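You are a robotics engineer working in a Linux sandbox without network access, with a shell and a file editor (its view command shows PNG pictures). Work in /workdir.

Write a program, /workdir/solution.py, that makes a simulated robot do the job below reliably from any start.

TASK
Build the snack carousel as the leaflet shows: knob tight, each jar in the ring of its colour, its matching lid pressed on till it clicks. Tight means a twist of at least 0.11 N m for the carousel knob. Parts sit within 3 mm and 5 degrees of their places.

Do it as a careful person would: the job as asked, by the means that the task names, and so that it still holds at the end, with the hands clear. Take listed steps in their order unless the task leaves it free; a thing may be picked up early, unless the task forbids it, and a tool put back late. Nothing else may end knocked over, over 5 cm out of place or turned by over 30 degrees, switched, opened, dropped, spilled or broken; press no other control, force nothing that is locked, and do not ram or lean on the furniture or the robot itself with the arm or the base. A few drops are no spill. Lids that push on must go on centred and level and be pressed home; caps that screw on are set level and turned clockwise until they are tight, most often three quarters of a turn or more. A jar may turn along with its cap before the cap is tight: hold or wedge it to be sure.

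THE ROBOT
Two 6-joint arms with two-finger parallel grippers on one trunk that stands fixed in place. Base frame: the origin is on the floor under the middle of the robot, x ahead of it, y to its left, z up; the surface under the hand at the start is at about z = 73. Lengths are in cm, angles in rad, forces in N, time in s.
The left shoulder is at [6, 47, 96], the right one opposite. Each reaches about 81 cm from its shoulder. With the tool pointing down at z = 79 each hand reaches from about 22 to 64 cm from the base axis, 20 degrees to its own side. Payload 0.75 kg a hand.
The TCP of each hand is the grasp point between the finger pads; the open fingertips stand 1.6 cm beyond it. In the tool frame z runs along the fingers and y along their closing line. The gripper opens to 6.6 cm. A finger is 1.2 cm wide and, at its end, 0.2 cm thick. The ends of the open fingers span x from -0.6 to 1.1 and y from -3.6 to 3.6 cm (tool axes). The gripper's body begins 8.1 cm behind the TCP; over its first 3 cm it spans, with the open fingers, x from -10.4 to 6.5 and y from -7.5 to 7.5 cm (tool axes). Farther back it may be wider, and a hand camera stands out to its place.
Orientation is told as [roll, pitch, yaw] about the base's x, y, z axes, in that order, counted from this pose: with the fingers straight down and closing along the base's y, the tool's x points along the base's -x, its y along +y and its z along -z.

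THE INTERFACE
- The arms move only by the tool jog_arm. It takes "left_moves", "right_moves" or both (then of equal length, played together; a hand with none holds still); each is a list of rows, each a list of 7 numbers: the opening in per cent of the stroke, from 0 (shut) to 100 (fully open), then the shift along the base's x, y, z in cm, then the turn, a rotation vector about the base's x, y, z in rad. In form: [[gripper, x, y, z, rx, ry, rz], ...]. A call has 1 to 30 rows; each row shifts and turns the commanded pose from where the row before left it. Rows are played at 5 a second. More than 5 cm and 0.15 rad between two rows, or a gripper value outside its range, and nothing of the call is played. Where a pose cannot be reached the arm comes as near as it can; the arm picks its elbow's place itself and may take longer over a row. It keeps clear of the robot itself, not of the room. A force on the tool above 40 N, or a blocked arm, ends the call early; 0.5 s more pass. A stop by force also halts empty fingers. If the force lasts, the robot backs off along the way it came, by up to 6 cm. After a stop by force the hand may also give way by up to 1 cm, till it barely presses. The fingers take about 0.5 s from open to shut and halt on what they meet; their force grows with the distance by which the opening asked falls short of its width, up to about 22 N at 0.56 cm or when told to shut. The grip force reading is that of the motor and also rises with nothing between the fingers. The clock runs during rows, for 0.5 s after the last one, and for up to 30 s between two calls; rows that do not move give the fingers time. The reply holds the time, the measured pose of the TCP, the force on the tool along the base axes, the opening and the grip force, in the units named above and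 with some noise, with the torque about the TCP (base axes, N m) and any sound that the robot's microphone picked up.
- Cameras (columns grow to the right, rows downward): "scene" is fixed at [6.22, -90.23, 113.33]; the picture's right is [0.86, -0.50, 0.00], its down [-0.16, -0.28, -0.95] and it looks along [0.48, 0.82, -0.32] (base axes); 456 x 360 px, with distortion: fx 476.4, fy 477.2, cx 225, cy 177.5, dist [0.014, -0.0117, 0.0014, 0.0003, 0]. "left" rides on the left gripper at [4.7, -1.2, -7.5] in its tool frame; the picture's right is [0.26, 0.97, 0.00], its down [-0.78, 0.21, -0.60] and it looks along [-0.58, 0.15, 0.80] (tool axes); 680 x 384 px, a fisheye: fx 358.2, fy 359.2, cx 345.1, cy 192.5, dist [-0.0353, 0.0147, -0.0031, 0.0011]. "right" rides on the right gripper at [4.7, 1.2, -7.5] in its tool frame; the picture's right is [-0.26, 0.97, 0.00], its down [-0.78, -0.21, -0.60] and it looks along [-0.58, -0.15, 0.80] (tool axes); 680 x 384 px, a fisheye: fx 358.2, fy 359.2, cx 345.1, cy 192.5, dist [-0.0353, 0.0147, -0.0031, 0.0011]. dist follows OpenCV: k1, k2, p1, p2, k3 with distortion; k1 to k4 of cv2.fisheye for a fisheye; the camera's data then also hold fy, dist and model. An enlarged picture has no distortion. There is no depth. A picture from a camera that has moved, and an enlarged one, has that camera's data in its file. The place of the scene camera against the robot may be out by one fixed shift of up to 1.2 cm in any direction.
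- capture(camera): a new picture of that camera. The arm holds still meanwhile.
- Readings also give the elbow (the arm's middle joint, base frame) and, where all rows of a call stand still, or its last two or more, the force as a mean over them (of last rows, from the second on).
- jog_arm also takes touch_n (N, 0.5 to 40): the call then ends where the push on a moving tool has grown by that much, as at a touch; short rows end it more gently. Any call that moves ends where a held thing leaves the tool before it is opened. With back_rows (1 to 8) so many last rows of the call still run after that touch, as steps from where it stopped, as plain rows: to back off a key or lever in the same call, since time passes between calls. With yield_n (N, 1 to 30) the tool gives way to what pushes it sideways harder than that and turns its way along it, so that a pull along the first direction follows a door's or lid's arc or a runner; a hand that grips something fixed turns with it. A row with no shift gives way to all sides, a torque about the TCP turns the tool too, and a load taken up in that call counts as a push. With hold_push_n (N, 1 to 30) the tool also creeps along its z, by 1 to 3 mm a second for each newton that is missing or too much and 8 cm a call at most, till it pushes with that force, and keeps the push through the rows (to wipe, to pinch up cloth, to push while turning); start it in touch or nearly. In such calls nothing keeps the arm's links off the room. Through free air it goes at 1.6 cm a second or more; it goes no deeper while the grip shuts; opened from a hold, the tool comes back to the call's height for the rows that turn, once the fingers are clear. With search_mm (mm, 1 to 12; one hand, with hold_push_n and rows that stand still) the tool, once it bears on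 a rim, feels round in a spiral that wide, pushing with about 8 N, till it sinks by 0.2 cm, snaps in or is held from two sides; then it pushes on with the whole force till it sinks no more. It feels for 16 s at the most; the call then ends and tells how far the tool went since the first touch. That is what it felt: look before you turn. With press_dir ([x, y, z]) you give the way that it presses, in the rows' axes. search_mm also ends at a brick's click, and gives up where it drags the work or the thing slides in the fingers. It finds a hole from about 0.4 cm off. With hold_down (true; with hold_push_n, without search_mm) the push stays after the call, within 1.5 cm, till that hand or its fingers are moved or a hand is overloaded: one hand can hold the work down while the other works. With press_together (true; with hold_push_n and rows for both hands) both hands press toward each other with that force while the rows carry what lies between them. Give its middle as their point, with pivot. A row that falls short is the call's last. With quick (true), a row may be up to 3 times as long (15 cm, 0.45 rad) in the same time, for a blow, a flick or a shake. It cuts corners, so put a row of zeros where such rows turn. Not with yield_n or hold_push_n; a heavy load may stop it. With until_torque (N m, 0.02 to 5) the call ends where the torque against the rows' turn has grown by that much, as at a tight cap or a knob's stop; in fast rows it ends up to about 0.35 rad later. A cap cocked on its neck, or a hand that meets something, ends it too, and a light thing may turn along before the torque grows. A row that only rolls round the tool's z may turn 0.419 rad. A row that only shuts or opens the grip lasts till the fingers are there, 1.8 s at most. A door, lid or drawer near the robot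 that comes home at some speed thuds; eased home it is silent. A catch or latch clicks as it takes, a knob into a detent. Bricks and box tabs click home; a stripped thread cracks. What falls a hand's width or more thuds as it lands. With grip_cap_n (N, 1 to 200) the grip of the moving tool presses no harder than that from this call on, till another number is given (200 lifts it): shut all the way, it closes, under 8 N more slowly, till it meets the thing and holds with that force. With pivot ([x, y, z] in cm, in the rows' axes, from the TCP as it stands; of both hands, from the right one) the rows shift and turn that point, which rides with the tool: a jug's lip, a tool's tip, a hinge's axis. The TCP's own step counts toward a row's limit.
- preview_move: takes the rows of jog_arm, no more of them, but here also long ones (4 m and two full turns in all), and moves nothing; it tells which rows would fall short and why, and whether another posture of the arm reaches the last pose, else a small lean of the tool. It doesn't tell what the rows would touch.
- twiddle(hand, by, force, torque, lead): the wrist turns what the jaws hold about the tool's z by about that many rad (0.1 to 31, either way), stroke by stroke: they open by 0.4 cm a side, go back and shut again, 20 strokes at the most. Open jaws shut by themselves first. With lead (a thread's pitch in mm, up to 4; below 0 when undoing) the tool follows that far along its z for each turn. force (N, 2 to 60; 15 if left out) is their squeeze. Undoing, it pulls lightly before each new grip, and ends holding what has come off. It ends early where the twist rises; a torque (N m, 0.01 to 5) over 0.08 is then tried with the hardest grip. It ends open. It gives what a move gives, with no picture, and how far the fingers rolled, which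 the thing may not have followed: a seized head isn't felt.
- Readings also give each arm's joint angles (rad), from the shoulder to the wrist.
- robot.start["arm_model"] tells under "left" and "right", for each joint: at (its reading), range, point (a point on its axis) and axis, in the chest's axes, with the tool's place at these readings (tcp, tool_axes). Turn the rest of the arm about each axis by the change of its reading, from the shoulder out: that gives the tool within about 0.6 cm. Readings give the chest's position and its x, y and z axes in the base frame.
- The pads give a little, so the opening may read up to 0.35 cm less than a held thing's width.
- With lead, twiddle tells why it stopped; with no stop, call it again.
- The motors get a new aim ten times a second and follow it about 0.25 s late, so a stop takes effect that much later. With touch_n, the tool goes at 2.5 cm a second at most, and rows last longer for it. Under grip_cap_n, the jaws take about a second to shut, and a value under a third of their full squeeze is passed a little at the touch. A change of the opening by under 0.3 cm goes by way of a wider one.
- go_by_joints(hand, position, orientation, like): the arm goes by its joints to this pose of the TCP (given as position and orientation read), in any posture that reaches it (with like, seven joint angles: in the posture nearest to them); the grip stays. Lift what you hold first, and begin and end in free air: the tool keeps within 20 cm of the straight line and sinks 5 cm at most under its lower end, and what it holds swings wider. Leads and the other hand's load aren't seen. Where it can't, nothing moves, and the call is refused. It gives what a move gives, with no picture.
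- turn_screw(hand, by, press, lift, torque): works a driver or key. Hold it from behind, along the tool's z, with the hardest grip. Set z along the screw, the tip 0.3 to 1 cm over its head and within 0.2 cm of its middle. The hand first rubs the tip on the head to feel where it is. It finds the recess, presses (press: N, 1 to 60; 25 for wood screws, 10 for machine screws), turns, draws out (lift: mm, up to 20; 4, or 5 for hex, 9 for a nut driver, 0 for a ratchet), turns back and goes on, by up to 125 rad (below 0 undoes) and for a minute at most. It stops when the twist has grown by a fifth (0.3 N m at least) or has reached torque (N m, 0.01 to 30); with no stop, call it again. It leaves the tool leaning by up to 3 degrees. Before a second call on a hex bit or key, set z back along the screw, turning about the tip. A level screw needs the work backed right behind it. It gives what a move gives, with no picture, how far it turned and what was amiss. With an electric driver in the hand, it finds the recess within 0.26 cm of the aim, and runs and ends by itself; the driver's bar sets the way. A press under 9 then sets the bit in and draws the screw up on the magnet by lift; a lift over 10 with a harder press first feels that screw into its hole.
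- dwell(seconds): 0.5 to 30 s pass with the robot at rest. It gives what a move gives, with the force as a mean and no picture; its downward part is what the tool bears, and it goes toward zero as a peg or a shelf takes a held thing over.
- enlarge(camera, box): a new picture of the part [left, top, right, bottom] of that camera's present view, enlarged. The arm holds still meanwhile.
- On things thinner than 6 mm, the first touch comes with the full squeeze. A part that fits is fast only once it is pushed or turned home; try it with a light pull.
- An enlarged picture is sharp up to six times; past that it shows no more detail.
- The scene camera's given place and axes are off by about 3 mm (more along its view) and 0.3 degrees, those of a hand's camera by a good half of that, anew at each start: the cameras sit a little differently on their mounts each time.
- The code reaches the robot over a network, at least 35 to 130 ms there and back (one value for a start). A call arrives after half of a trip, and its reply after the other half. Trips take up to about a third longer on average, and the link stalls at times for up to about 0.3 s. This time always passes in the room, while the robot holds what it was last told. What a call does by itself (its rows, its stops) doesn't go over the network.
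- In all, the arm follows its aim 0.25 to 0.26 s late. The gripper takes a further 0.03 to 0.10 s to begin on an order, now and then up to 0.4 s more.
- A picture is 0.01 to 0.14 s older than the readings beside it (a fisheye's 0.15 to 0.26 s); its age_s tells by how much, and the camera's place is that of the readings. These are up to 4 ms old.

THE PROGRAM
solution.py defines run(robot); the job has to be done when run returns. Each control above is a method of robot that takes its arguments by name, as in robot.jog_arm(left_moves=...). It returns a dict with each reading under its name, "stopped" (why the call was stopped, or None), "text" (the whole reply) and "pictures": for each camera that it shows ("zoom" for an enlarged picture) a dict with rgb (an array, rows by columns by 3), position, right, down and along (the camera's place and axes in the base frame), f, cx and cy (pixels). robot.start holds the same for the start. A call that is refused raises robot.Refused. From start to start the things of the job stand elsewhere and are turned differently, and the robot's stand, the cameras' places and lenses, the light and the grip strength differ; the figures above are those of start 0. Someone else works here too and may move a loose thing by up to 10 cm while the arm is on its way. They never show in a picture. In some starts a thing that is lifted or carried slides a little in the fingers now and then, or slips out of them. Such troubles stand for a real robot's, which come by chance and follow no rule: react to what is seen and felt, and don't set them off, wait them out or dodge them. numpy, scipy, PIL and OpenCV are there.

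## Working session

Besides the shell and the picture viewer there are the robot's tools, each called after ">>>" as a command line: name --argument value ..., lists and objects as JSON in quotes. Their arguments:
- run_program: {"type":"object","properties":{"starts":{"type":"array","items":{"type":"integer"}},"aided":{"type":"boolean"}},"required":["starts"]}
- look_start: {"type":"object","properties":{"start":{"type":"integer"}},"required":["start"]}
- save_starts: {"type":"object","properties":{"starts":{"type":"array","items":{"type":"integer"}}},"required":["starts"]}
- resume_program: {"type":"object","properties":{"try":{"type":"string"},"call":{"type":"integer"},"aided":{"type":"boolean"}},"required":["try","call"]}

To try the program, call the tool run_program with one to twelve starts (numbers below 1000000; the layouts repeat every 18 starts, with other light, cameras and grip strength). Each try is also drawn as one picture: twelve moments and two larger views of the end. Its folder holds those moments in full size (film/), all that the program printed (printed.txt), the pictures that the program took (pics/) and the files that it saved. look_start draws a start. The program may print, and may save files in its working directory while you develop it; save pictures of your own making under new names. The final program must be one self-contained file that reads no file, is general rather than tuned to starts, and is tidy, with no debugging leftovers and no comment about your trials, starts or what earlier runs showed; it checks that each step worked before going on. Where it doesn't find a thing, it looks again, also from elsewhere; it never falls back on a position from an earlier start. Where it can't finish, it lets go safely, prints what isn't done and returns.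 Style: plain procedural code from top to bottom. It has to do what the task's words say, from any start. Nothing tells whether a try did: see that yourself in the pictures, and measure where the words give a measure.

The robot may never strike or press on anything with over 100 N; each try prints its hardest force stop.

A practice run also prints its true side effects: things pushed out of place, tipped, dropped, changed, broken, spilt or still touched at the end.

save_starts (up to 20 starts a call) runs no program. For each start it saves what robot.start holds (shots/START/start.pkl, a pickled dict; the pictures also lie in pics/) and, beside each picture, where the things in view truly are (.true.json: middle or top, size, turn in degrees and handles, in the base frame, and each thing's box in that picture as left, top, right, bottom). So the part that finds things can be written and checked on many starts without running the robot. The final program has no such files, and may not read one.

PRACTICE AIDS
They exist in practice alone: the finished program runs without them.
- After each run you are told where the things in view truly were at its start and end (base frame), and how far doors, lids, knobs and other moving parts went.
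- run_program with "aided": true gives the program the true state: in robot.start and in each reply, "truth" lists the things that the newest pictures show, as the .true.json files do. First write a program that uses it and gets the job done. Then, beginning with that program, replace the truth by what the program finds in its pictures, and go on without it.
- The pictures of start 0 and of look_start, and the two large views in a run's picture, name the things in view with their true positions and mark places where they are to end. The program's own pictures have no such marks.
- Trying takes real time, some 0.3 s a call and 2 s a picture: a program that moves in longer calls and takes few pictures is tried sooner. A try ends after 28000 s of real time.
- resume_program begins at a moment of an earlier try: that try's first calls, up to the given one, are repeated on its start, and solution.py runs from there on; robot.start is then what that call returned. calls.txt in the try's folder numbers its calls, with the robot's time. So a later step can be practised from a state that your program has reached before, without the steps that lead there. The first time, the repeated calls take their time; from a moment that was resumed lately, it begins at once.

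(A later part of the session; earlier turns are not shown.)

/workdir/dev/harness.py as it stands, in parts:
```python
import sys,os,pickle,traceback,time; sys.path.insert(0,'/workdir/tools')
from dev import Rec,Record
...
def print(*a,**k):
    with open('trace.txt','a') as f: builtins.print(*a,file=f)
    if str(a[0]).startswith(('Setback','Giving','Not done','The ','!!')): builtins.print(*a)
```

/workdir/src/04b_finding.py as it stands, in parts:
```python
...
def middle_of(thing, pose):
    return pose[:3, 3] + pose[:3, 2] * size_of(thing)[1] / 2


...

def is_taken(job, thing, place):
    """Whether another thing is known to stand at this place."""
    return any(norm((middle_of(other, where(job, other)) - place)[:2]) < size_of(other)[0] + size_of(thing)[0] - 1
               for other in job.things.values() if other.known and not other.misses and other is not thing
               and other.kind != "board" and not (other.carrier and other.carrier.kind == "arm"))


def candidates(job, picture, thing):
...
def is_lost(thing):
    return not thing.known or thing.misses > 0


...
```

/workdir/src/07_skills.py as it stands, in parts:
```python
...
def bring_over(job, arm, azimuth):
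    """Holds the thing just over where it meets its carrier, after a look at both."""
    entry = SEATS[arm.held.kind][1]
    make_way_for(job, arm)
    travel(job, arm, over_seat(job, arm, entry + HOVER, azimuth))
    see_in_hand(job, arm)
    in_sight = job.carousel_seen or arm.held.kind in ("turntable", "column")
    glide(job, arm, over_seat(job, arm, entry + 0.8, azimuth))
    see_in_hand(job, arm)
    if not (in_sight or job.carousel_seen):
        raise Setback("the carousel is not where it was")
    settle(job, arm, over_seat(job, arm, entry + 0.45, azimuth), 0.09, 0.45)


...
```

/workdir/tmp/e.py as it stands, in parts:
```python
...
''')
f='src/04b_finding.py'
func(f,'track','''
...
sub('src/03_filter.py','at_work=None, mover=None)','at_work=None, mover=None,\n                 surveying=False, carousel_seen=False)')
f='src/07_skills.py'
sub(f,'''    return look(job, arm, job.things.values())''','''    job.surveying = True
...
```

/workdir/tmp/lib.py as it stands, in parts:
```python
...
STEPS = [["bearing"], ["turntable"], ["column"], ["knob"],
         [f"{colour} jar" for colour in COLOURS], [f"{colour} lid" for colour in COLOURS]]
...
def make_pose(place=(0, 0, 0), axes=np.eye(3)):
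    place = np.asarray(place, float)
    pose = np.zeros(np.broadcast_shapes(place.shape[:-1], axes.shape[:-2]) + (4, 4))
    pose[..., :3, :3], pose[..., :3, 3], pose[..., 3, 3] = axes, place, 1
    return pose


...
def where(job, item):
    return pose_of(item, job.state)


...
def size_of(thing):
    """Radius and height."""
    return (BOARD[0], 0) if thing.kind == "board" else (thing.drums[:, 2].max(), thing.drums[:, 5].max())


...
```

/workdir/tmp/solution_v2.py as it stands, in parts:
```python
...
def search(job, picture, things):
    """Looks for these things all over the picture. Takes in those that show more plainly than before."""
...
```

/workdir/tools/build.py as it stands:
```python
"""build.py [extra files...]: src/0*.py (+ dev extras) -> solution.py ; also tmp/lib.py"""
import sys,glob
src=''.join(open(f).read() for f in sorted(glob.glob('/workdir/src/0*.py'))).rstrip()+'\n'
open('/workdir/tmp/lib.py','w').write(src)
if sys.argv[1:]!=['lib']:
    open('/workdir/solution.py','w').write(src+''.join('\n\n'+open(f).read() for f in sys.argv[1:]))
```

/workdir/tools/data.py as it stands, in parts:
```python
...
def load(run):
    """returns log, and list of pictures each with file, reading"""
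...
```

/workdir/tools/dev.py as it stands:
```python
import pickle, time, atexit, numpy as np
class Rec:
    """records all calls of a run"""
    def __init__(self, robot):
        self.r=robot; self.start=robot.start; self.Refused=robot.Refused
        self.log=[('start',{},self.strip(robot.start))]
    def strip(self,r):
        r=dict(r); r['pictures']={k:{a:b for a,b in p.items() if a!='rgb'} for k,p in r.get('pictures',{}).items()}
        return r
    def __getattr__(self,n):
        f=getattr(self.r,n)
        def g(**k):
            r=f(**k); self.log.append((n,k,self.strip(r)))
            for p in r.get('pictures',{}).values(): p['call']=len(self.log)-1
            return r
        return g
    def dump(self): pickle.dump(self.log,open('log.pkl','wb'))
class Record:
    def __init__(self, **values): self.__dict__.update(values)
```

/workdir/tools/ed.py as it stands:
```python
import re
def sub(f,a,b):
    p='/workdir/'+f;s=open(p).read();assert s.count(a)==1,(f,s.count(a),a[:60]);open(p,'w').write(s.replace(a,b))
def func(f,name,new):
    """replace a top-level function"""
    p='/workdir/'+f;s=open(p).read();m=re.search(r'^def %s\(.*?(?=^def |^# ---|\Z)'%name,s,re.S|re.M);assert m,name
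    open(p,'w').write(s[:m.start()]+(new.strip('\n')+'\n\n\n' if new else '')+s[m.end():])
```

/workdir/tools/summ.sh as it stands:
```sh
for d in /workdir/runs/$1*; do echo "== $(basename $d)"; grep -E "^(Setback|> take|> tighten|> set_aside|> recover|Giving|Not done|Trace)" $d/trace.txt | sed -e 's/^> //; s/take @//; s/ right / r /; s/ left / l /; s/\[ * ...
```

>>> run_program --starts '[103,105,111,112,113,115]' --aided true

```text
start 103: the program ran to its end; ended at 1262 s after 619 calls; force stops 0; side effects: none; picture: runs/029_start103/film.png
truly, at the start (base frame, cm): carousel base middle [47.0, 0.0, 81.0], turned -90.0 degrees; bearing ring middle [27.8, 31.1, 74.3], turned 51.0 degrees; carousel turntable middle [48.0, 24.5, 75.8], turned -65.0 degrees; carousel column middle [24.1, 15.0, 76.0], turned 34.0 degrees; red snack jar middle [56.0, -25.2, 77.4], turned -120.0 degrees; yellow snack jar middle [48.0, -21.3, 77.4], turned -8.0 degrees; green snack jar middle [57.2, -16.5, 77.4], turned -122.0 degrees; blue snack jar middle [30.0, -37.5, 77.4], turned 90.0 degrees; purple snack jar middle [38.8, -23.8, 77.4], turned -84.0 degrees; carousel knob middle [29.0, -0.2, 75.5], turned 64.0 degrees; red jar lid middle [28.9, -20.1, 75.2], turned -13.0 degrees; yellow jar lid middle [60.0, -43.8, 74.3], turned 74.0 degrees; green jar lid middle [46.4, -44.2, 74.3], turned -167.0 degrees; blue jar lid middle [40.4, -33.6, 75.2], turned 58.0 degrees; purple jar lid middle [38.7, -16.5, 75.2], turned -90.0 degrees; carousel board middle [43.5, 0.0, 73.4], turned -90.0 degrees
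truly, at the end (base frame, cm): carousel base middle [47.1, -0.1, 81.0], turned -90.0 degrees; carousel turntable middle [47.1, -0.1, 78.6], turned -45.0 degrees; carousel column middle [47.1, -0.1, 83.6], turned 139.0 degrees; red snack jar middle [42.2, -5.1, 80.8], turned -125.0 degrees; yellow snack jar middle [50.2, -6.2, 80.9], turned 99.0 degrees; green snack jar middle [53.9, 1.1, 80.7], turned 26.0 degrees; blue snack jar middle [48.1, 6.9, 80.5], turned 42.0 degrees; purple snack jar middle [40.9, 3.1, 80.6], turned -78.0 degrees; carousel knob middle [47.1, -0.1, 88.4], turned 104.0 degrees; red jar lid middle [42.2, -5.0, 84.7], turned -2.0 degrees; yellow jar lid middle [50.2, -6.1, 84.7], turned -128.0 degrees; green jar lid middle [53.9, 1.2, 84.6], turned 147.0 degrees; blue jar lid middle [48.0, 7.0, 84.4], turned -59.0 degrees; purple jar lid middle [40.9, 3.3, 84.4], turned 151.0 degrees
Setback: the purple jar stands otherwise than planned.
The carousel is built.

start 105: the program ran to its end; ended at 1165 s after 580 calls; force stops 0; side effects: none; picture: runs/029_start105/film.png
truly, at the start (base frame, cm): carousel base middle [47.0, 0.0, 81.0], turned -90.0 degrees; bearing ring middle [28.0, 39.5, 74.0], turned 138.0 degrees; carousel turntable middle [48.0, 24.5, 75.8], turned -65.0 degrees; carousel column middle [23.4, 30.1, 76.0], turned -177.0 degrees; red snack jar middle [51.2, -32.2, 77.4], turned 147.0 degrees; yellow snack jar middle [28.7, 7.8, 77.4], turned 38.0 degrees; green snack jar middle [72.2, -23.0, 76.5], turned -163.0 degrees; blue snack jar middle [39.1, -46.9, 76.5], turned 26.0 degrees; purple snack jar middle [51.2, -42.9, 76.5], turned -73.0 degrees; carousel knob middle [27.3, 19.5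, 75.5], turned -174.0 degrees; red jar lid middle [30.1, -6.7, 75.2], turned 119.0 degrees; yellow jar lid middle [27.1, -30.0, 75.2], turned -88.0 degrees; green jar lid middle [48.1, -19.6, 75.2], turned -107.0 degrees; blue jar lid middle [68.5, -37.4, 74.3], turned 132.0 degrees; purple jar lid middle [35.3, -20.8, 75.2], turned 83.0 degrees; carousel board middle [43.5, 0.0, 73.4], turned -90.0 degrees
truly, at the end (base frame, cm): carousel base middle [47.0, -0.1, 81.0], turned -91.0 degrees; carousel turntable middle [47.0, -0.1, 78.6], turned -10.0 degrees; carousel column middle [47.0, 0.0, 83.6], turned -82.0 degrees; red snack jar middle [45.9, -6.8, 80.9], turned -140.0 degrees; yellow snack jar middle [53.3, -3.2, 80.7], turned 111.0 degrees; green snack jar middle [52.1, 4.8, 80.5], turned 51.0 degrees; blue snack jar middle [44.0, 6.3, 80.6], turned 22.0 degrees; purple snack jar middle [40.1, -1.1, 80.8], turned -95.0 degrees; carousel knob middle [47.0, -0.1, 88.4], turned -56.0 degrees; red jar lid middle [45.9, -6.7, 84.8], turned 107.0 degrees; yellow jar lid middle [53.3, -3.1, 84.5], turned -169.0 degrees; green jar lid middle [52.2, 5.0, 84.3], turned 128.0 degrees; blue jar lid middle [44.1, 6.4, 84.4], turned 26.0 degrees; purple jar lid middle [40.1, -1.0, 84.7], turned 120.0 degrees
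The carousel is built.

start 111: the program ran to its end; ended at 1357 s after 692 calls; force stops 0; side effects: none; picture: runs/029_start111/film.png
truly, at the start (base frame, cm): carousel base middle [52.0, 0.0, 81.0], turned -90.0 degrees; bearing ring middle [32.6, 12.7, 74.3], turned 49.0 degrees; carousel turntable middle [53.8, 24.4, 75.8], turned 174.0 degrees; carousel column middle [29.0, 21.4, 76.0], turned 113.0 degrees; red snack jar middle [53.0, -32.1, 77.4], turned 156.0 degrees; yellow snack jar middle [76.2, -33.3, 76.5], turned 154.0 degrees; green snack jar middle [31.7, -11.7, 77.4], turned 141.0 degrees; blue snack jar middle [39.7, -44.3, 76.5], turned 167.0 degrees; purple snack jar middle [62.3, -43.0, 75.7], turned 177.0 degrees; carousel knob middle [34.9, 24.4, 75.5], turned -164.0 degrees; red jar lid middle [35.3, -2.4, 75.2], turned 23.0 degrees; yellow jar lid middle [41.8, -24.9, 75.2], turned -90.0 degrees; green jar lid middle [61.4, -28.6, 75.2], turned 78.0 degrees; blue jar lid middle [31.7, -26.7, 75.2], turned -51.0 degrees; purple jar lid middle [50.3, -21.6, 75.2], turned 127.0 degrees; carousel board middle [48.5, 0.0, 73.4], turned -90.0 degrees
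truly, at the end (base frame, cm): carousel base middle [52.1, -0.1, 81.0], turned -91.0 degrees; carousel turntable middle [52.1, -0.1, 78.6], turned 134.0 degrees; carousel column middle [52.1, 0.0, 83.6], turned 25.0 degrees; yellow snack jar middle [49.0, 6.3, 80.5], turned 51.0 degrees; green snack jar middle [45.2, -1.0, 80.7], turned 29.0 degrees; blue snack jar middle [50.8, -6.8, 80.9], turned -77.0 degrees; purple snack jar middle [58.2, -3.3, 80.8], turned 118.0 degrees; carousel knob middle [52.1, -0.1, 88.4], turned 125.0 degrees; red jar lid middle [57.1, 4.9, 84.4], turned -130.0 degrees; yellow jar lid middle [48.9, 6.4, 84.4], turned 175.0 degrees; green jar lid middle [45.2, -0.9, 84.6], turned 108.0 degrees; blue jar lid middle [50.8, -6.7, 84.7], turned 28.0 degrees; purple jar lid middle [58.1, -3.2, 84.7], turned -67.0 degrees
The carousel is built.

start 112: the program ran to its end; ended at 1286 s after 651 calls; force stops 0; side effects: none; picture: runs/029_start112/film.png
truly, at the start (base frame, cm): carousel base middle [52.0, 5.0, 81.0], turned -90.0 degrees; bearing ring middle [33.9, 25.2, 74.3], turned -47.0 degrees; carousel turntable middle [53.0, 29.5, 75.8], turned -65.0 degrees; carousel column middle [31.9, 9.4, 76.9], turned -76.0 degrees; red snack jar middle [59.6, -21.0, 77.4], turned -93.0 degrees; yellow snack jar middle [36.4, -19.2, 77.4], turned -177.0 degrees; green snack jar middle [60.1, -12.5, 77.4], turned -101.0 degrees; blue snack jar middle [51.3, -39.6, 76.5], turned -65.0 degrees; purple snack jar middle [55.8, -29.8, 77.4], turned -9.0 degrees; carousel knob middle [32.9, 37.1, 75.5], turned -69.0 degrees; red jar lid middle [33.9, 2.8, 75.2], turned -74.0 degrees; yellow jar lid middle [64.9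, -29.5, 75.2], turned -127.0 degrees; green jar lid middle [36.3, -34.1, 75.0], turned -29.0 degrees; blue jar lid middle [46.0, -11.6, 75.2], turned 151.0 degrees; purple jar lid middle [35.7, -6.4, 75.2], turned 96.0 degrees; carousel board middle [48.5, 5.0, 73.4], turned -90.0 degrees
truly, at the end (base frame, cm): carousel base middle [52.1, 4.9, 81.0], turned -90.0 degrees; carousel turntable middle [52.1, 4.9, 78.6], turned -180.0 degrees; carousel column middle [52.1, 4.9, 83.6], turned -144.0 degrees; red snack jar middle [52.1, 11.9, 80.5], turned 147.0 degrees; yellow snack jar middle [45.5, 7.2, 80.6], turned 78.0 degrees; green snack jar middle [48.1, -0.7, 80.8], turned -116.0 degrees; blue snack jar middle [56.2, -0.7, 80.9], turned 19.0 degrees; purple snack jar middle [58.8, 7.1, 80.7], turned 111.0 degrees; carousel knob middle [52.1, 4.9, 88.4], turned -140.0 degrees; red jar lid middle [52.1, 12.0, 84.4], turned 128.0 degrees; yellow jar lid middle [45.4, 7.3, 84.4], turned 86.0 degrees; green jar lid middle [48.0, -0.6, 84.7], turned 99.0 degrees; blue jar lid middle [56.2, -0.6, 84.7], turned -127.0 degrees; purple jar lid middle [58.8, 7.2, 84.6], turned 153.0 degrees
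The carousel is built.

start 113: the program ran to its end; ended at 1303 s after 656 calls; force stops 0; side effects: none; picture: runs/029_start113/film.png
truly, at the start (base frame, cm): carousel base middle [47.0, 0.0, 81.0], turned -90.0 degrees; bearing ring middle [26.3, 34.7, 74.3], turned -1.0 degrees; carousel turntable middle [47.0, 28.6, 75.8], turned -176.0 degrees; carousel column middle [32.2, 40.3, 76.0], turned -91.0 degrees; red snack jar middle [56.0, -25.2, 77.4], turned -120.0 degrees; yellow snack jar middle [29.3, -8.1, 77.4], turned 43.0 degrees; green snack jar middle [56.0, -16.5, 77.4], turned -92.0 degrees; blue snack jar middle [41.1, -25.1, 77.4], turned -161.0 degrees; purple snack jar middle [73.2, -25.6, 76.5], turned -154.0 degrees; carousel knob middle [25.3, 5.1, 74.6], turned 52.0 degrees; red jar lid middle [29.8, -32.7, 75.2], turned 14.0 degrees; yellow jar lid middle [25.8, -19.7, 75.1], turned 106.0 degrees; green jar lid middle [55.4, -40.3, 74.8], turned 87.0 degrees; blue jar lid middle [46.7, -35.7, 75.2], turned -117.0 degrees; purple jar lid middle [44.7, -16.5, 75.2], turned 18.0 degrees; carousel board middle [43.5, 0.0, 73.4], turned -90.0 degrees
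truly, at the end (base frame, cm): carousel base middle [47.2, -0.2, 81.0], turned -90.0 degrees; carousel turntable middle [47.2, -0.2, 78.6], turned -152.0 degrees; carousel column middle [47.2, -0.2, 83.6], turned -71.0 degrees; red snack jar middle [43.9, 6.0, 80.5], turned 121.0 degrees; yellow snack jar middle [40.2, -1.3, 80.7], turned 0.0 degrees; green snack jar middle [46.2, -7.1, 80.9], turned -87.0 degrees; blue snack jar middle [53.4, -3.2, 80.8], turned 59.0 degrees; purple snack jar middle [52.1, 4.8, 80.6], turned 56.0 degrees; carousel knob middle [47.2, -0.2, 88.4], turned 161.0 degrees; red jar lid middle [43.9, 6.1, 84.3], turned -47.0 degrees; yellow jar lid middle [40.2, -1.2, 84.5], turned -15.0 degrees; green jar lid middle [46.1, -7.0, 84.7], turned -37.0 degrees; blue jar lid middle [53.3, -3.1, 84.7], turned 60.0 degrees; purple jar lid middle [52.1, 4.9, 84.4], turned -121.0 degrees
Setback: the column stands otherwise than planned.
Setback: the blue jar slipped out of the fingers.
The carousel is built.

start 115: the program ran to its end; ended at 1223 s after 609 calls; force stops 0; side effects: none; picture: runs/029_start115/film.png
truly, at the start (base frame, cm): carousel base middle [47.0, 0.0, 81.0], turned -90.0 degrees; bearing ring middle [26.6, 16.8, 74.3], turned 15.0 degrees; carousel turntable middle [46.7, 34.5, 75.8], turned 97.0 degrees; carousel column middle [28.9, -4.1, 76.9], turned 136.0 degrees; red snack jar middle [61.7, -45.7, 76.5], turned 149.0 degrees; yellow snack jar middle [46.8, -40.8, 76.9], turned 174.0 degrees; green snack jar middle [56.0, -16.5, 77.4], turned -92.0 degrees; blue snack jar middle [68.7, -31.4, 76.5], turned 179.0 degrees; purple snack jar middle [56.0, -33.8, 77.4], turned -64.0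 degrees; carousel knob middle [27.5, 37.3, 75.5], turned -93.0 degrees; red jar lid middle [44.8, -25.4, 75.2], turned 127.0 degrees; yellow jar lid middle [30.6, 3.0, 75.2], turned -96.0 degrees; green jar lid middle [30.2, -38.7, 75.1], turned 63.0 degrees; blue jar lid middle [28.5, -29.3, 75.2], turned -161.0 degrees; purple jar lid middle [26.1, -17.0, 75.2], turned -90.0 degrees; carousel board middle [43.5, 0.0, 73.4], turned -90.0 degrees
truly, at the end (base frame, cm): carousel base middle [47.3, -0.2, 81.0], turned -90.0 degrees; carousel turntable middle [47.3, -0.2, 78.6], turned 108.0 degrees; carousel column middle [47.2, -0.2, 83.6], turned -113.0 degrees; red snack jar middle [53.9, 2.0, 80.6], turned -22.0 degrees; yellow snack jar middle [47.4, 6.8, 80.5], turned 84.0 degrees; green snack jar middle [40.6, 1.9, 80.7], turned -96.0 degrees; blue snack jar middle [43.2, -5.8, 80.9], turned -170.0 degrees; purple snack jar middle [51.4, -5.9, 80.8], turned 58.0 degrees; carousel knob middle [47.3, -0.2, 88.4], turned 26.0 degrees; red jar lid middle [53.9, 2.1, 84.4], turned -9.0 degrees; yellow jar lid middle [47.4, 6.9, 84.4], turned 106.0 degrees; green jar lid middle [40.7, 2.0, 84.5], turned 70.0 degrees; blue jar lid middle [43.2, -5.7, 84.7], turned 136.0 degrees; purple jar lid middle [51.5, -5.8, 84.7], turned 158.0 degrees
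The carousel is built.
```

```bash
cd /workdir; cat > tools/tight.py <<'E'
import sys,glob,pickle,re,numpy as np
for d in sorted(glob.glob('/workdir/runs/'+sys.argv[1]+'*')):
    tr=open(d+'/trace.txt').read();a=int(re.findall(r'> tighten @(\d+)',tr)[-1]);b=int(re.search(r'> view_carousel @(\d+)',tr[tr.rindex('> tighten'):]).group(1))
    log=pickle.load(open(d+'/log.pkl','rb'));rows=[]
    for n,k,r in log[a:b]:
        if n=='jog_arm' and k['left_moves'][0][0]==0:
            T={t['name']:t for t in r.get('truth',[])};kn=T.get('carousel knob',{});ba=T.get('carousel base',{})
            rows.append('%.2f t%.0f k%s b%s'%(r['left_moment'][2],np.degrees(r['left_orientation'][2]),kn.get('yaw'),ba.get('yaw')))
    print(d[-12:],len(rows),' | '.join(rows[-5:]))
print(kn)
E
python3 tools/tight.py 029; sh tools/summ.sh 029_start113; grep -B6 -A14 "slipped" runs/029_start113/trace.txt | cut -c1-100
```

```text
029_start103 105 -0.07 t9 k131.0 b-91.0 | 0.14 t0 k123.0 b-91.0 | 0.20 t-9 k114.0 b-91.0 | 0.30 t-17 k105.0 b-91.0 | 0.45 t-26 k103.0 b-91.0
029_start105 100 0.17 t-103 k-32.0 b-90.0 | 0.27 t-112 k-41.0 b-90.0 | 0.10 t8 k-41.0 b-90.0 | 0.29 t-2 k-50.0 b-90.0 | 0.73 t-10 k-56.0 b-91.0
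029_start111 120 0.24 t-91 k149.0 b-91.0 | -0.12 t-2 k149.0 b-91.0 | 0.29 t-10 k140.0 b-91.0 | 0.35 t-19 k132.0 b-91.0 | 0.54 t-28 k125.0 b-91.0
029_start112 114 -0.10 t11 k-108.0 b-90.0 | 0.17 t0 k-118.0 b-90.0 | 0.26 t-10 k-127.0 b-90.0 | 0.33 t-19 k-135.0 b-90.0 | 0.46 t-29 k-140.0 b-90.0
029_start113 101 0.13 t-109 k-172.0 b-90.0 | 0.06 t11 k-172.0 b-90.0 | 0.22 t2 k179.0 b-90.0 | 0.28 t-7 k170.0 b-90.0 | 0.44 t-16 k161.0 b-90.0
029_start115 103 -0.11 t7 k56.0 b-90.0 | 0.22 t-2 k47.0 b-90.0 | 0.25 t-11 k38.0 b-90.0 | 0.34 t-21 k29.0 b-90.0 | 0.41 t-29 k26.0 b-90.0
{'name': 'carousel knob', 'centre': [47.2, -0.3, 88.4], 'size': [3.4, 3.4, 3.3], 'yaw': 26.0, 'tilt': 0, 'foot_top_z': [86.7, 90.0]}
== 029_start113
24 l bearing 150/25;57 l turntable -70/25;91 l column 80/40;Setback: the column stands otherwise than planned.;recover @96;99 l column -100/25;126 l knob -120/20;tighten @151 l knob;317 r green jar 40/10;338 r yellow jar 60/15;384 r blue jar 30/10;Setback: the blue jar slipped out of the fingers.;recover @392;398 r blue jar -30/5;436 r red jar 20/10;459 r purple jar 20/40;485 r purple lid 40/10;511 r red lid -50/10;556 r blue lid 10/10;582 r green lid -50/30;626 r yellow lid 170/15;
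  look 384 r bo tu reja yeja grja puja co kn | miss []
> take @384 right blue jar [30. 10.]
  look 386 r bo tu grli blli puli reja blja puja | miss []
  look 388 r bo tu grli blli puli reja blja | miss []
> advance @391 
> bring_over @391 right 50.0
Setback: the blue jar slipped out of the fingers.
> recover @392
> view_carousel @393 right
  look 396 r bo tu reja yeja grja puja co kn | miss ['blue jar']
> advance @396 
  look 398 r bo tu grli blli puli yeja co kn blja | miss []
> take @398 right blue jar [-30.   5.]
  look 400 r bo reli grli blli puli reja blja | miss []
  look 402 r bo reli grli blli puli reja blja | miss []
> advance @406 
> bring_over @406 right 50.0
  look 408 r blja bo tu puli puja kn | miss []
  look 410 r blja bo tu puli yeja puja co | miss []
< bring_over misfit [0.06 1.16 0.17] lag 0.01  err [-0.1  -0.12  0.11] tilt 2
  look 416 r blja bo tu puli yeja co | miss []
```

```bash
cd /workdir && cat > tools/tight.py <<'E'
import sys,glob,pickle,re,numpy as np
for d in sorted(glob.glob('/workdir/runs/'+sys.argv[1]+'*')):
    f=d+'/trace.txt' if glob.glob(d+'/trace.txt') else d+'/printed.txt'
    tr=open(f).read()
    if '> tighten' not in tr: continue
    a=int(re.findall(r'> tighten @(\d+)',tr)[-1]);b=int(re.search(r'> view_carousel @(\d+)',tr[tr.rindex('> tighten'):]).group(1))
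    log=pickle.load(open(d+'/log.pkl','rb'));strokes=[];prev=None;tot=0
    for n,k,r in log[a:b]:
        if n!='jog_arm' or 'left_moves' not in k: continue
        T={t['name']:t for t in r.get('truth',[])};y=T['carousel knob']['yaw']-T.get('carousel base',{'yaw':-90})['yaw']
        if k['left_moves'][0][0]==0:
            if prev is None: strokes.append([])
            else: dy=(prev-y+180)%360-180;tot+=dy;strokes[-1].append('%d(%d)'%(round(100*r['left_moment'][2]),dy))
            prev=y
        else: prev=None
    print(d[-12:],len(strokes),'strokes, turns %.2f'%(tot/360))
    for s in strokes[-3:]: print('    ',*s)
E
python3 tools/tight.py 029
```

```text
029_start103 18 strokes, turns 5.75
     7(10) 9(9) 6(9) 10(10) 8(9) 7(9) 6(9) 13(9) 7(9) 9(9) 9(9) 14(9) 16(10)
     10(9) 11(9) 5(10) 7(9) 7(10) 9(9) 11(10) 5(8) 8(9) 12(10) 9(9) 10(9) 14(10)
     14(8) 20(9) 30(9) 45(2)
029_start105 18 strokes, turns 5.73
     11(9) 15(9) 11(9) 14(9) 7(10) 12(9) 6(9) 8(9) 11(10) 10(9) 10(9) 16(9) 11(9)
     14(9) 12(9) 14(9) 7(9) 7(10) 4(9) 8(9) 10(9) 9(9) 8(10) 8(9) 17(9) 27(9)
     29(9) 73(5)
029_start111 24 strokes, turns 5.81
     15(10) 15(9) 12(9) 10(9) 7(9) 10(9) 11(9) 9(9) 10(9) 12(8)
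     16(9) 14(9) 15(9) 11(9) 5(9) 10(9) 10(9) 15(9) 15(9) 24(9)
     29(9) 35(8) 54(7)
029_start112 18 strokes, turns 5.76
     16(9) 14(10) 18(9) 16(9) 12(9) 9(10) 9(9) 12(9) 5(9) 6(10) 9(8) 13(10) 13(9)
     18(9) 14(9) 15(9) 12(10) 15(9) 8(9) 7(9) 6(10) 11(9) 12(9) 9(9) 14(9) 13(10)
     17(10) 26(9) 33(8) 46(5)
029_start113 18 strokes, turns 5.76
     13(9) 10(10) 14(9) 13(9) 9(9) 13(10) 9(9) 8(9) 10(10) 11(9) 11(9) 14(9) 18(10)
     5(9) 11(8) 16(10) 14(9) 6(10) 12(9) 12(9) 7(10) 12(8) 11(10) 12(9) 12(9) 13(9)
     22(9) 28(9) 44(9)
029_start115 18 strokes, turns 5.75
     14(10) 17(9) 19(8) 11(10) 15(9) 8(10) 12(9) 11(9) 11(9) 12(10) 12(9) 17(9) 15(9)
     14(10) 18(8) 17(10) 10(9) 16(9) 6(9) 8(10) 9(9) 13(9) 15(9) 13(10) 13(9) 11(9)
     22(9) 25(9) 34(9) 41(3)
```

```bash
cd /workdir; grep -E "^> (advance|take|bring)" runs/029_start105/trace.txt | head -16 | tr '\n' ';'
cat > dev/res.py <<'E'
RESUME=('029_start105',@@);STEPS=STEPS[:3]
SHIFTS={'bearing':(-6,6),'turntable':(5,6),'column':(6,-6)}
_bo=bring_over
def bring_over(job,arm,az):
    if arm.held.name in SHIFTS:
        b=job.things['base'];b.anchor=make_pose([*SHIFTS.pop(arm.held.name),0])@b.anchor;print('!! base belief shifted')
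    return _bo(job,arm,az)
E
n=$(grep -m1 -E "^> advance" runs/029_start105/trace.txt | grep -oE "[0-9]+"); sed -i "s/@@/$n/" dev/res.py; echo; echo $n; python3 tools/build.py dev/harness.py dev/res.py
```

```text
> advance @21 ;> take @21 left bearing [100.  25.];> advance @28 ;> bring_over @28 left -50.0;> advance @51 ;> take @51 left turntable [-70.  25.];> advance @58 ;> bring_over @58 left -50.0;> advance @83 ;> take @83 left column [-130.   25.];> advance @92 ;> bring_over @92 left -50.0;> advance @113 ;> take @113 left knob [-120.   25.];> advance @121 ;> bring_over @121 left 0.0;
21
```

>>> resume_program --try "029_start105" --call 21 --aided true

```text
start 105: the program ran to its end; ended at 583 s after 270 calls; force stops 0; side effects: none; picture: runs/030_start105/film.png
truly, at the start (base frame, cm): carousel base middle [47.0, 0.0, 81.0], turned -90.0 degrees; bearing ring middle [28.0, 39.5, 74.0], turned 138.0 degrees; carousel turntable middle [48.0, 24.5, 75.8], turned -65.0 degrees; carousel column middle [23.4, 30.1, 76.0], turned -177.0 degrees; red snack jar middle [51.2, -32.2, 77.4], turned 147.0 degrees; yellow snack jar middle [28.7, 7.8, 77.4], turned 38.0 degrees; green snack jar middle [72.2, -23.0, 76.5], turned -163.0 degrees; blue snack jar middle [39.1, -46.9, 76.5], turned 26.0 degrees; purple snack jar middle [51.2, -42.9, 76.5], turned -73.0 degrees; carousel knob middle [27.3, 19.5, 75.5], turned -174.0 degrees; red jar lid middle [30.1, -6.7, 75.2], turned 119.0 degrees; yellow jar lid middle [27.1, -30.0, 75.2], turned -88.0 degrees; green jar lid middle [48.1, -19.6, 75.2], turned -107.0 degrees; blue jar lid middle [68.5, -37.4, 74.3], turned 132.0 degrees; purple jar lid middle [35.3, -20.8, 75.2],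 turned 83.0 degrees; carousel board middle [43.5, 0.0, 73.4], turned -90.0 degrees
truly, at the end (base frame, cm): carousel base middle [47.1, -0.2, 81.0], turned -90.0 degrees; bearing ring middle [47.1, -0.2, 76.2], turned -14.0 degrees; carousel turntable middle [55.6, 31.8, 75.8], turned -40.0 degrees; carousel column middle [23.4, 30.1, 76.0], turned -177.0 degrees; red snack jar middle [51.2, -32.3, 77.4], turned 147.0 degrees; yellow snack jar middle [28.7, 7.7, 77.4], turned 38.0 degrees; green snack jar middle [72.2, -23.0, 76.5], turned -163.0 degrees; blue snack jar middle [39.1, -46.9, 76.5], turned 26.0 degrees; purple snack jar middle [51.2, -42.9, 76.5], turned -73.0 degrees; carousel knob middle [27.3, 19.4, 75.5], turned -174.0 degrees; red jar lid middle [30.1, -6.8, 75.2], turned 119.0 degrees; yellow jar lid middle [27.1, -30.1, 75.2], turned -88.0 degrees; green jar lid middle [48.1, -19.7, 75.2], turned -107.0 degrees; blue jar lid middle [68.5, -37.4, 74.3], turned 132.0 degrees; purple jar lid middle [35.3, -20.9, 75.2], turned 83.0 degrees
!! base belief shifted
Setback: the carousel is not where it was.
!! base belief shifted
Setback: the turntable caught on its way down.
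Setback: the carousel is not to be seen.
Setback: the turntable caught on its way down.
Setback: the carousel is not to be seen.
Setback: the turntable caught on its way down.
Setback: the carousel is not to be seen.
Setback: the turntable caught on its way down.
Setback: the carousel is not to be seen.
Setback: the turntable caught on its way down.
Giving up: the turntable could not be fitted.
Not done: turntable, column.
```

```bash
cd /workdir && cut -c1-110 runs/030_start105/trace.txt | head -90
```

```text
> advance @21 
> take @21 left bearing [100.  25.]
  look 23 l be | miss []
  look 25 l be | miss []
> advance @28 
!! base belief shifted
> bring_over @28 left -50.0
  look 31 l be bo tu yeli blli puli grja | miss []
  look 33 l be bo tu yeli blli puli grja | miss []
Setback: the carousel is not where it was.
> recover @33
> view_carousel @33 right
  look 36 r bo tu yeja grja kn ba | miss []
> advance @36 
> bring_over @36 left -50.0
  look 39 l be bo ba yeli grli blli puli grja | miss []
  look 41 l be bo ba yeli grli blli puli grja | miss []
< bring_over misfit [ 0.05 12.77  0.15] lag 0.01  err [ 0.06 -0.01  0.02] tilt 1
  look 51 l be bo ba grli blli puli grja | miss []
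< ease_down misfit [0.05 9.61 0.17] lag -0.14  err [0.02 0.05 0.06] tilt 0
< slide_down misfit [0.09 0.11 0.29] lag 0.01  err [-0.09 -0.03  0.06] tilt 0
  look 59 l bo ba blli puli be | miss []
< check_seated misfit [ 0.05 -0.05  2.35] lag 0.01  err [-0.03  0.04  0.  ] tilt 4
> advance @59 
> take @59 left turntable [-70.  25.]
  look 61 l bo ba tu blli yeja | miss ['green jar']
  look 63 l bo ba tu blli yeja | miss ['green jar']
> advance @66 
!! base belief shifted
> bring_over @66 left -50.0
  look 68 l tu bo puli blja | miss ['green jar']
  look 70 l tu bo puli blja | miss ['green jar']
< bring_over misfit [ 0.04 11.9   0.1 ] lag -0.00  err [-5.04 -5.97  0.05] tilt 0
  look 101 l tu bo puli blja | miss ['green jar']
Setback: the turntable caught on its way down.
> recover @101
> view_carousel @101 right
  look 104 r bo grja co | miss ['base']
  look 106 r bo tu yeja | miss ['base']
  look 108 r bo grli blli reja grja | miss ['base']
  look 110 r bo grli blli reja grja | miss ['base']
Setback: the carousel is not to be seen.
> advance @110 
> bring_over @110 left -40.0
  look 113 l tu reja | miss ['base']
  look 115 l tu puli | miss ['base']
< bring_over misfit [ 0.08 11.86  0.26] lag 0.00  err [-5.09 -5.86  0.01] tilt 0
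  look 148 l tu reja | miss ['base']
Setback: the turntable caught on its way down.
> recover @148
> view_carousel @148 right
  look 151 r bo grja co | miss ['base']
  look 153 r bo tu yeja | miss ['base']
  look 155 r bo grli blli reja grja | miss ['base']
  look 157 r bo grli blli reja grja | miss ['base']
Setback: the carousel is not to be seen.
> advance @157 
> bring_over @157 left -40.0
  look 160 l tu reja | miss ['base']
  look 162 l tu reja | miss ['base']
< bring_over misfit [ 0.06 11.79  0.2 ] lag -0.01  err [-5.09 -6.04  0.04] tilt 0
  look 194 l tu | miss ['base']
Setback: the turntable caught on its way down.
> recover @194
> view_carousel @194 right
  look 197 r bo grja co | miss ['base']
  look 199 r bo yeja | miss ['base']
  look 201 r bo grli blli reja grja | miss ['base']
  look 203 r bo grli blli reja grja | miss ['base']
Setback: the carousel is not to be seen.
> advance @203 
> bring_over @203 left -40.0
  look 206 l tu reja | miss ['base']
  look 208 l tu reja | miss ['base']
< bring_over misfit [ 0.03 11.7   0.19] lag -0.00  err [-5.08 -6.06  0.05] tilt 0
  look 239 l tu | miss ['base']
Setback: the turntable caught on its way down.
> recover @239
> view_carousel @239 right
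  look 242 r bo grja co | miss ['base']
  look 244 r bo yeja | miss ['base']
  look 246 r bo grli blli reja grja | miss ['base']
  look 248 r bo grli blli reja | miss ['base']
Setback: the carousel is not to be seen.
> advance @248 
> bring_over @248 left -40.0
  look 251 l tu reja | miss ['base']
  look 253 l tu reja | miss ['base']
< bring_over misfit [ 0.07 11.69  0.28] lag -0.01  err [-4.91 -6.13 -0.06] tilt 0
  look 282 l tu reja | miss ['base']
```

```bash
cd /workdir && cat > /tmp/e1.py <<'E'
import sys; sys.path.insert(0,'/workdir/tools')
from ed import *
func('src/04b_finding.py','is_taken','''
def is_taken(job, thing, place):
    """Whether another thing is known to stand at this place."""
    return any(norm((middle_of(other, where(job, other)) - place)[:2]) < size_of(other)[0] + size_of(thing)[0] - 1
               for other in job.things.values() if not is_lost(other) and other is not thing and other.kind != "board"
               and (other.carrier is None or other.done and thing.kind != "base"))
''')
sub('src/07_skills.py','''arm.held.kind in ("turntable", "column")''','''arm.held.kind == "turntable" or arm.held.setbacks > 0''')
E
python3 /tmp/e1.py; python3 tools/build.py dev/harness.py dev/res.py
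```

```text
(no output)
```

>>> resume_program --try "029_start105" --call 21 --aided true

```text
start 105: the program ran to its end; ended at 479 s after 207 calls; force stops 0; side effects: none; picture: runs/031_start105/film.png
truly, at the start (base frame, cm): carousel base middle [47.0, 0.0, 81.0], turned -90.0 degrees; bearing ring middle [28.0, 39.5, 74.0], turned 138.0 degrees; carousel turntable middle [48.0, 24.5, 75.8], turned -65.0 degrees; carousel column middle [23.4, 30.1, 76.0], turned -177.0 degrees; red snack jar middle [51.2, -32.2, 77.4], turned 147.0 degrees; yellow snack jar middle [28.7, 7.8, 77.4], turned 38.0 degrees; green snack jar middle [72.2, -23.0, 76.5], turned -163.0 degrees; blue snack jar middle [39.1, -46.9, 76.5], turned 26.0 degrees; purple snack jar middle [51.2, -42.9, 76.5], turned -73.0 degrees; carousel knob middle [27.3, 19.5, 75.5], turned -174.0 degrees; red jar lid middle [30.1, -6.7, 75.2], turned 119.0 degrees; yellow jar lid middle [27.1, -30.0, 75.2], turned -88.0 degrees; green jar lid middle [48.1, -19.6, 75.2], turned -107.0 degrees; blue jar lid middle [68.5, -37.4, 74.3], turned 132.0 degrees; purple jar lid middle [35.3, -20.8, 75.2], turned 83.0 degrees; carousel board middle [43.5, 0.0, 73.4], turned -90.0 degrees
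truly, at the end (base frame, cm): carousel base middle [47.0, -0.1, 81.0], turned -90.0 degrees; carousel turntable middle [47.0, -0.1, 78.7], turned -50.0 degrees; carousel column middle [63.2, -2.9, 75.1], turned -92.0 degrees; red snack jar middle [51.2, -32.3, 77.4], turned 147.0 degrees; yellow snack jar middle [28.7, 7.7, 77.4], turned 38.0 degrees; green snack jar middle [72.2, -23.0, 76.5], turned -163.0 degrees; blue snack jar middle [39.1, -46.9, 76.5], turned 26.0 degrees; purple snack jar middle [51.2, -42.9, 76.5], turned -73.0 degrees; carousel knob middle [27.3, 19.4, 75.5], turned -174.0 degrees; red jar lid middle [30.1, -6.8, 75.2], turned 119.0 degrees; yellow jar lid middle [27.1, -30.1, 75.2], turned -88.0 degrees; green jar lid middle [48.1, -19.7, 75.2], turned -107.0 degrees; blue jar lid middle [68.5, -37.4, 74.3], turned 132.0 degrees; purple jar lid middle [35.3, -20.9, 75.2], turned 83.0 degrees
!! base belief shifted
Setback: the carousel is not where it was.
!! base belief shifted
Setback: the turntable caught on its way down.
!! base belief shifted
Setback: the left arm does not reach there.
Setback: the column lies badly in the fingers.
Setback: the column does not sit in its place.
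Setback: the carousel is not to be seen.
Setback: the column is not where it should be.
Setback: no hand can take the column.
Setback: no hand can take the column.
Setback: no hand can take the column.
Setback: no hand can take the column.
Giving up: the column could not be fitted.
Not done: column.
```

```bash
cd /workdir && grep -A60 "take @.* column" runs/031_start105/trace.txt | cut -c1-110 | head -50
```

```text
> take @133 left column [-130.   25.]
  look 135 l tu co kn | miss []
  look 137 l ba tu co | miss []
> advance @141 
!! base belief shifted
> bring_over @141 left -50.0
Setback: the left arm does not reach there.
> recover @141
> advance @141 
Setback: the column lies badly in the fingers.
> recover @141
> set_aside @141 left
  look 144 l co bo | miss []
  look 153 l bo co | miss []
> advance @153 
> take @153 left column [50. 40.]
  look 155 l bo co | miss []
  look 157 l bo co | miss []
  look 159 l bo co | miss []
> advance @162 
> bring_over @162 left -50.0
  look 164 l co bo blli reja blja puja | miss []
  look 166 l co bo blli reja blja puja | miss []
< bring_over misfit [0.05 7.97 0.36] lag -0.02  err [-5.97  5.9   0.05] tilt 1
  look 178 l co bo blli reja blja puja | miss []
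< ease_down misfit [0.13 4.51 0.24] lag -0.44  err [-6.06  5.91  0.09] tilt 0
< slide_down misfit [0.08 0.34 0.36] lag 0.24  err [-6.06  5.89  0.02] tilt 1
  look 184 l bo ba reja blja puja | miss []
  look 187 l bo yeli grli blli puli reja grja | miss []
  look 189 l bo reja grja puja | miss []
Setback: the column does not sit in its place.
> recover @189
> view_carousel @189 left
  look 191 l bo grli grja co | miss []
  look 193 l bo reli grli blli reja grja blja | miss []
  look 195 l bo yeli blli puli grja | miss []
  look 197 l bo grli reja grja puja | miss []
Setback: the carousel is not to be seen.
> advance @197 
> take @197 left column [-90.  40.]
  look 199 l bo tu grli reja grja puja | miss []
Setback: the column is not where it should be.
> recover @199
> view_carousel @199 left
  look 201 l bo ba tu yeli puli grja | miss []
  look 203 l bo ba tu yeli puli grja | miss []
  look 205 l bo ba tu yeli grli blli puli reja yeja blja puja | miss []
> advance @205 
  look 207 l bo ba tu yeli grli blli puli reja yeja blja | miss ['column']
  look 209 l bo ba tu puli grja | miss ['column']
```

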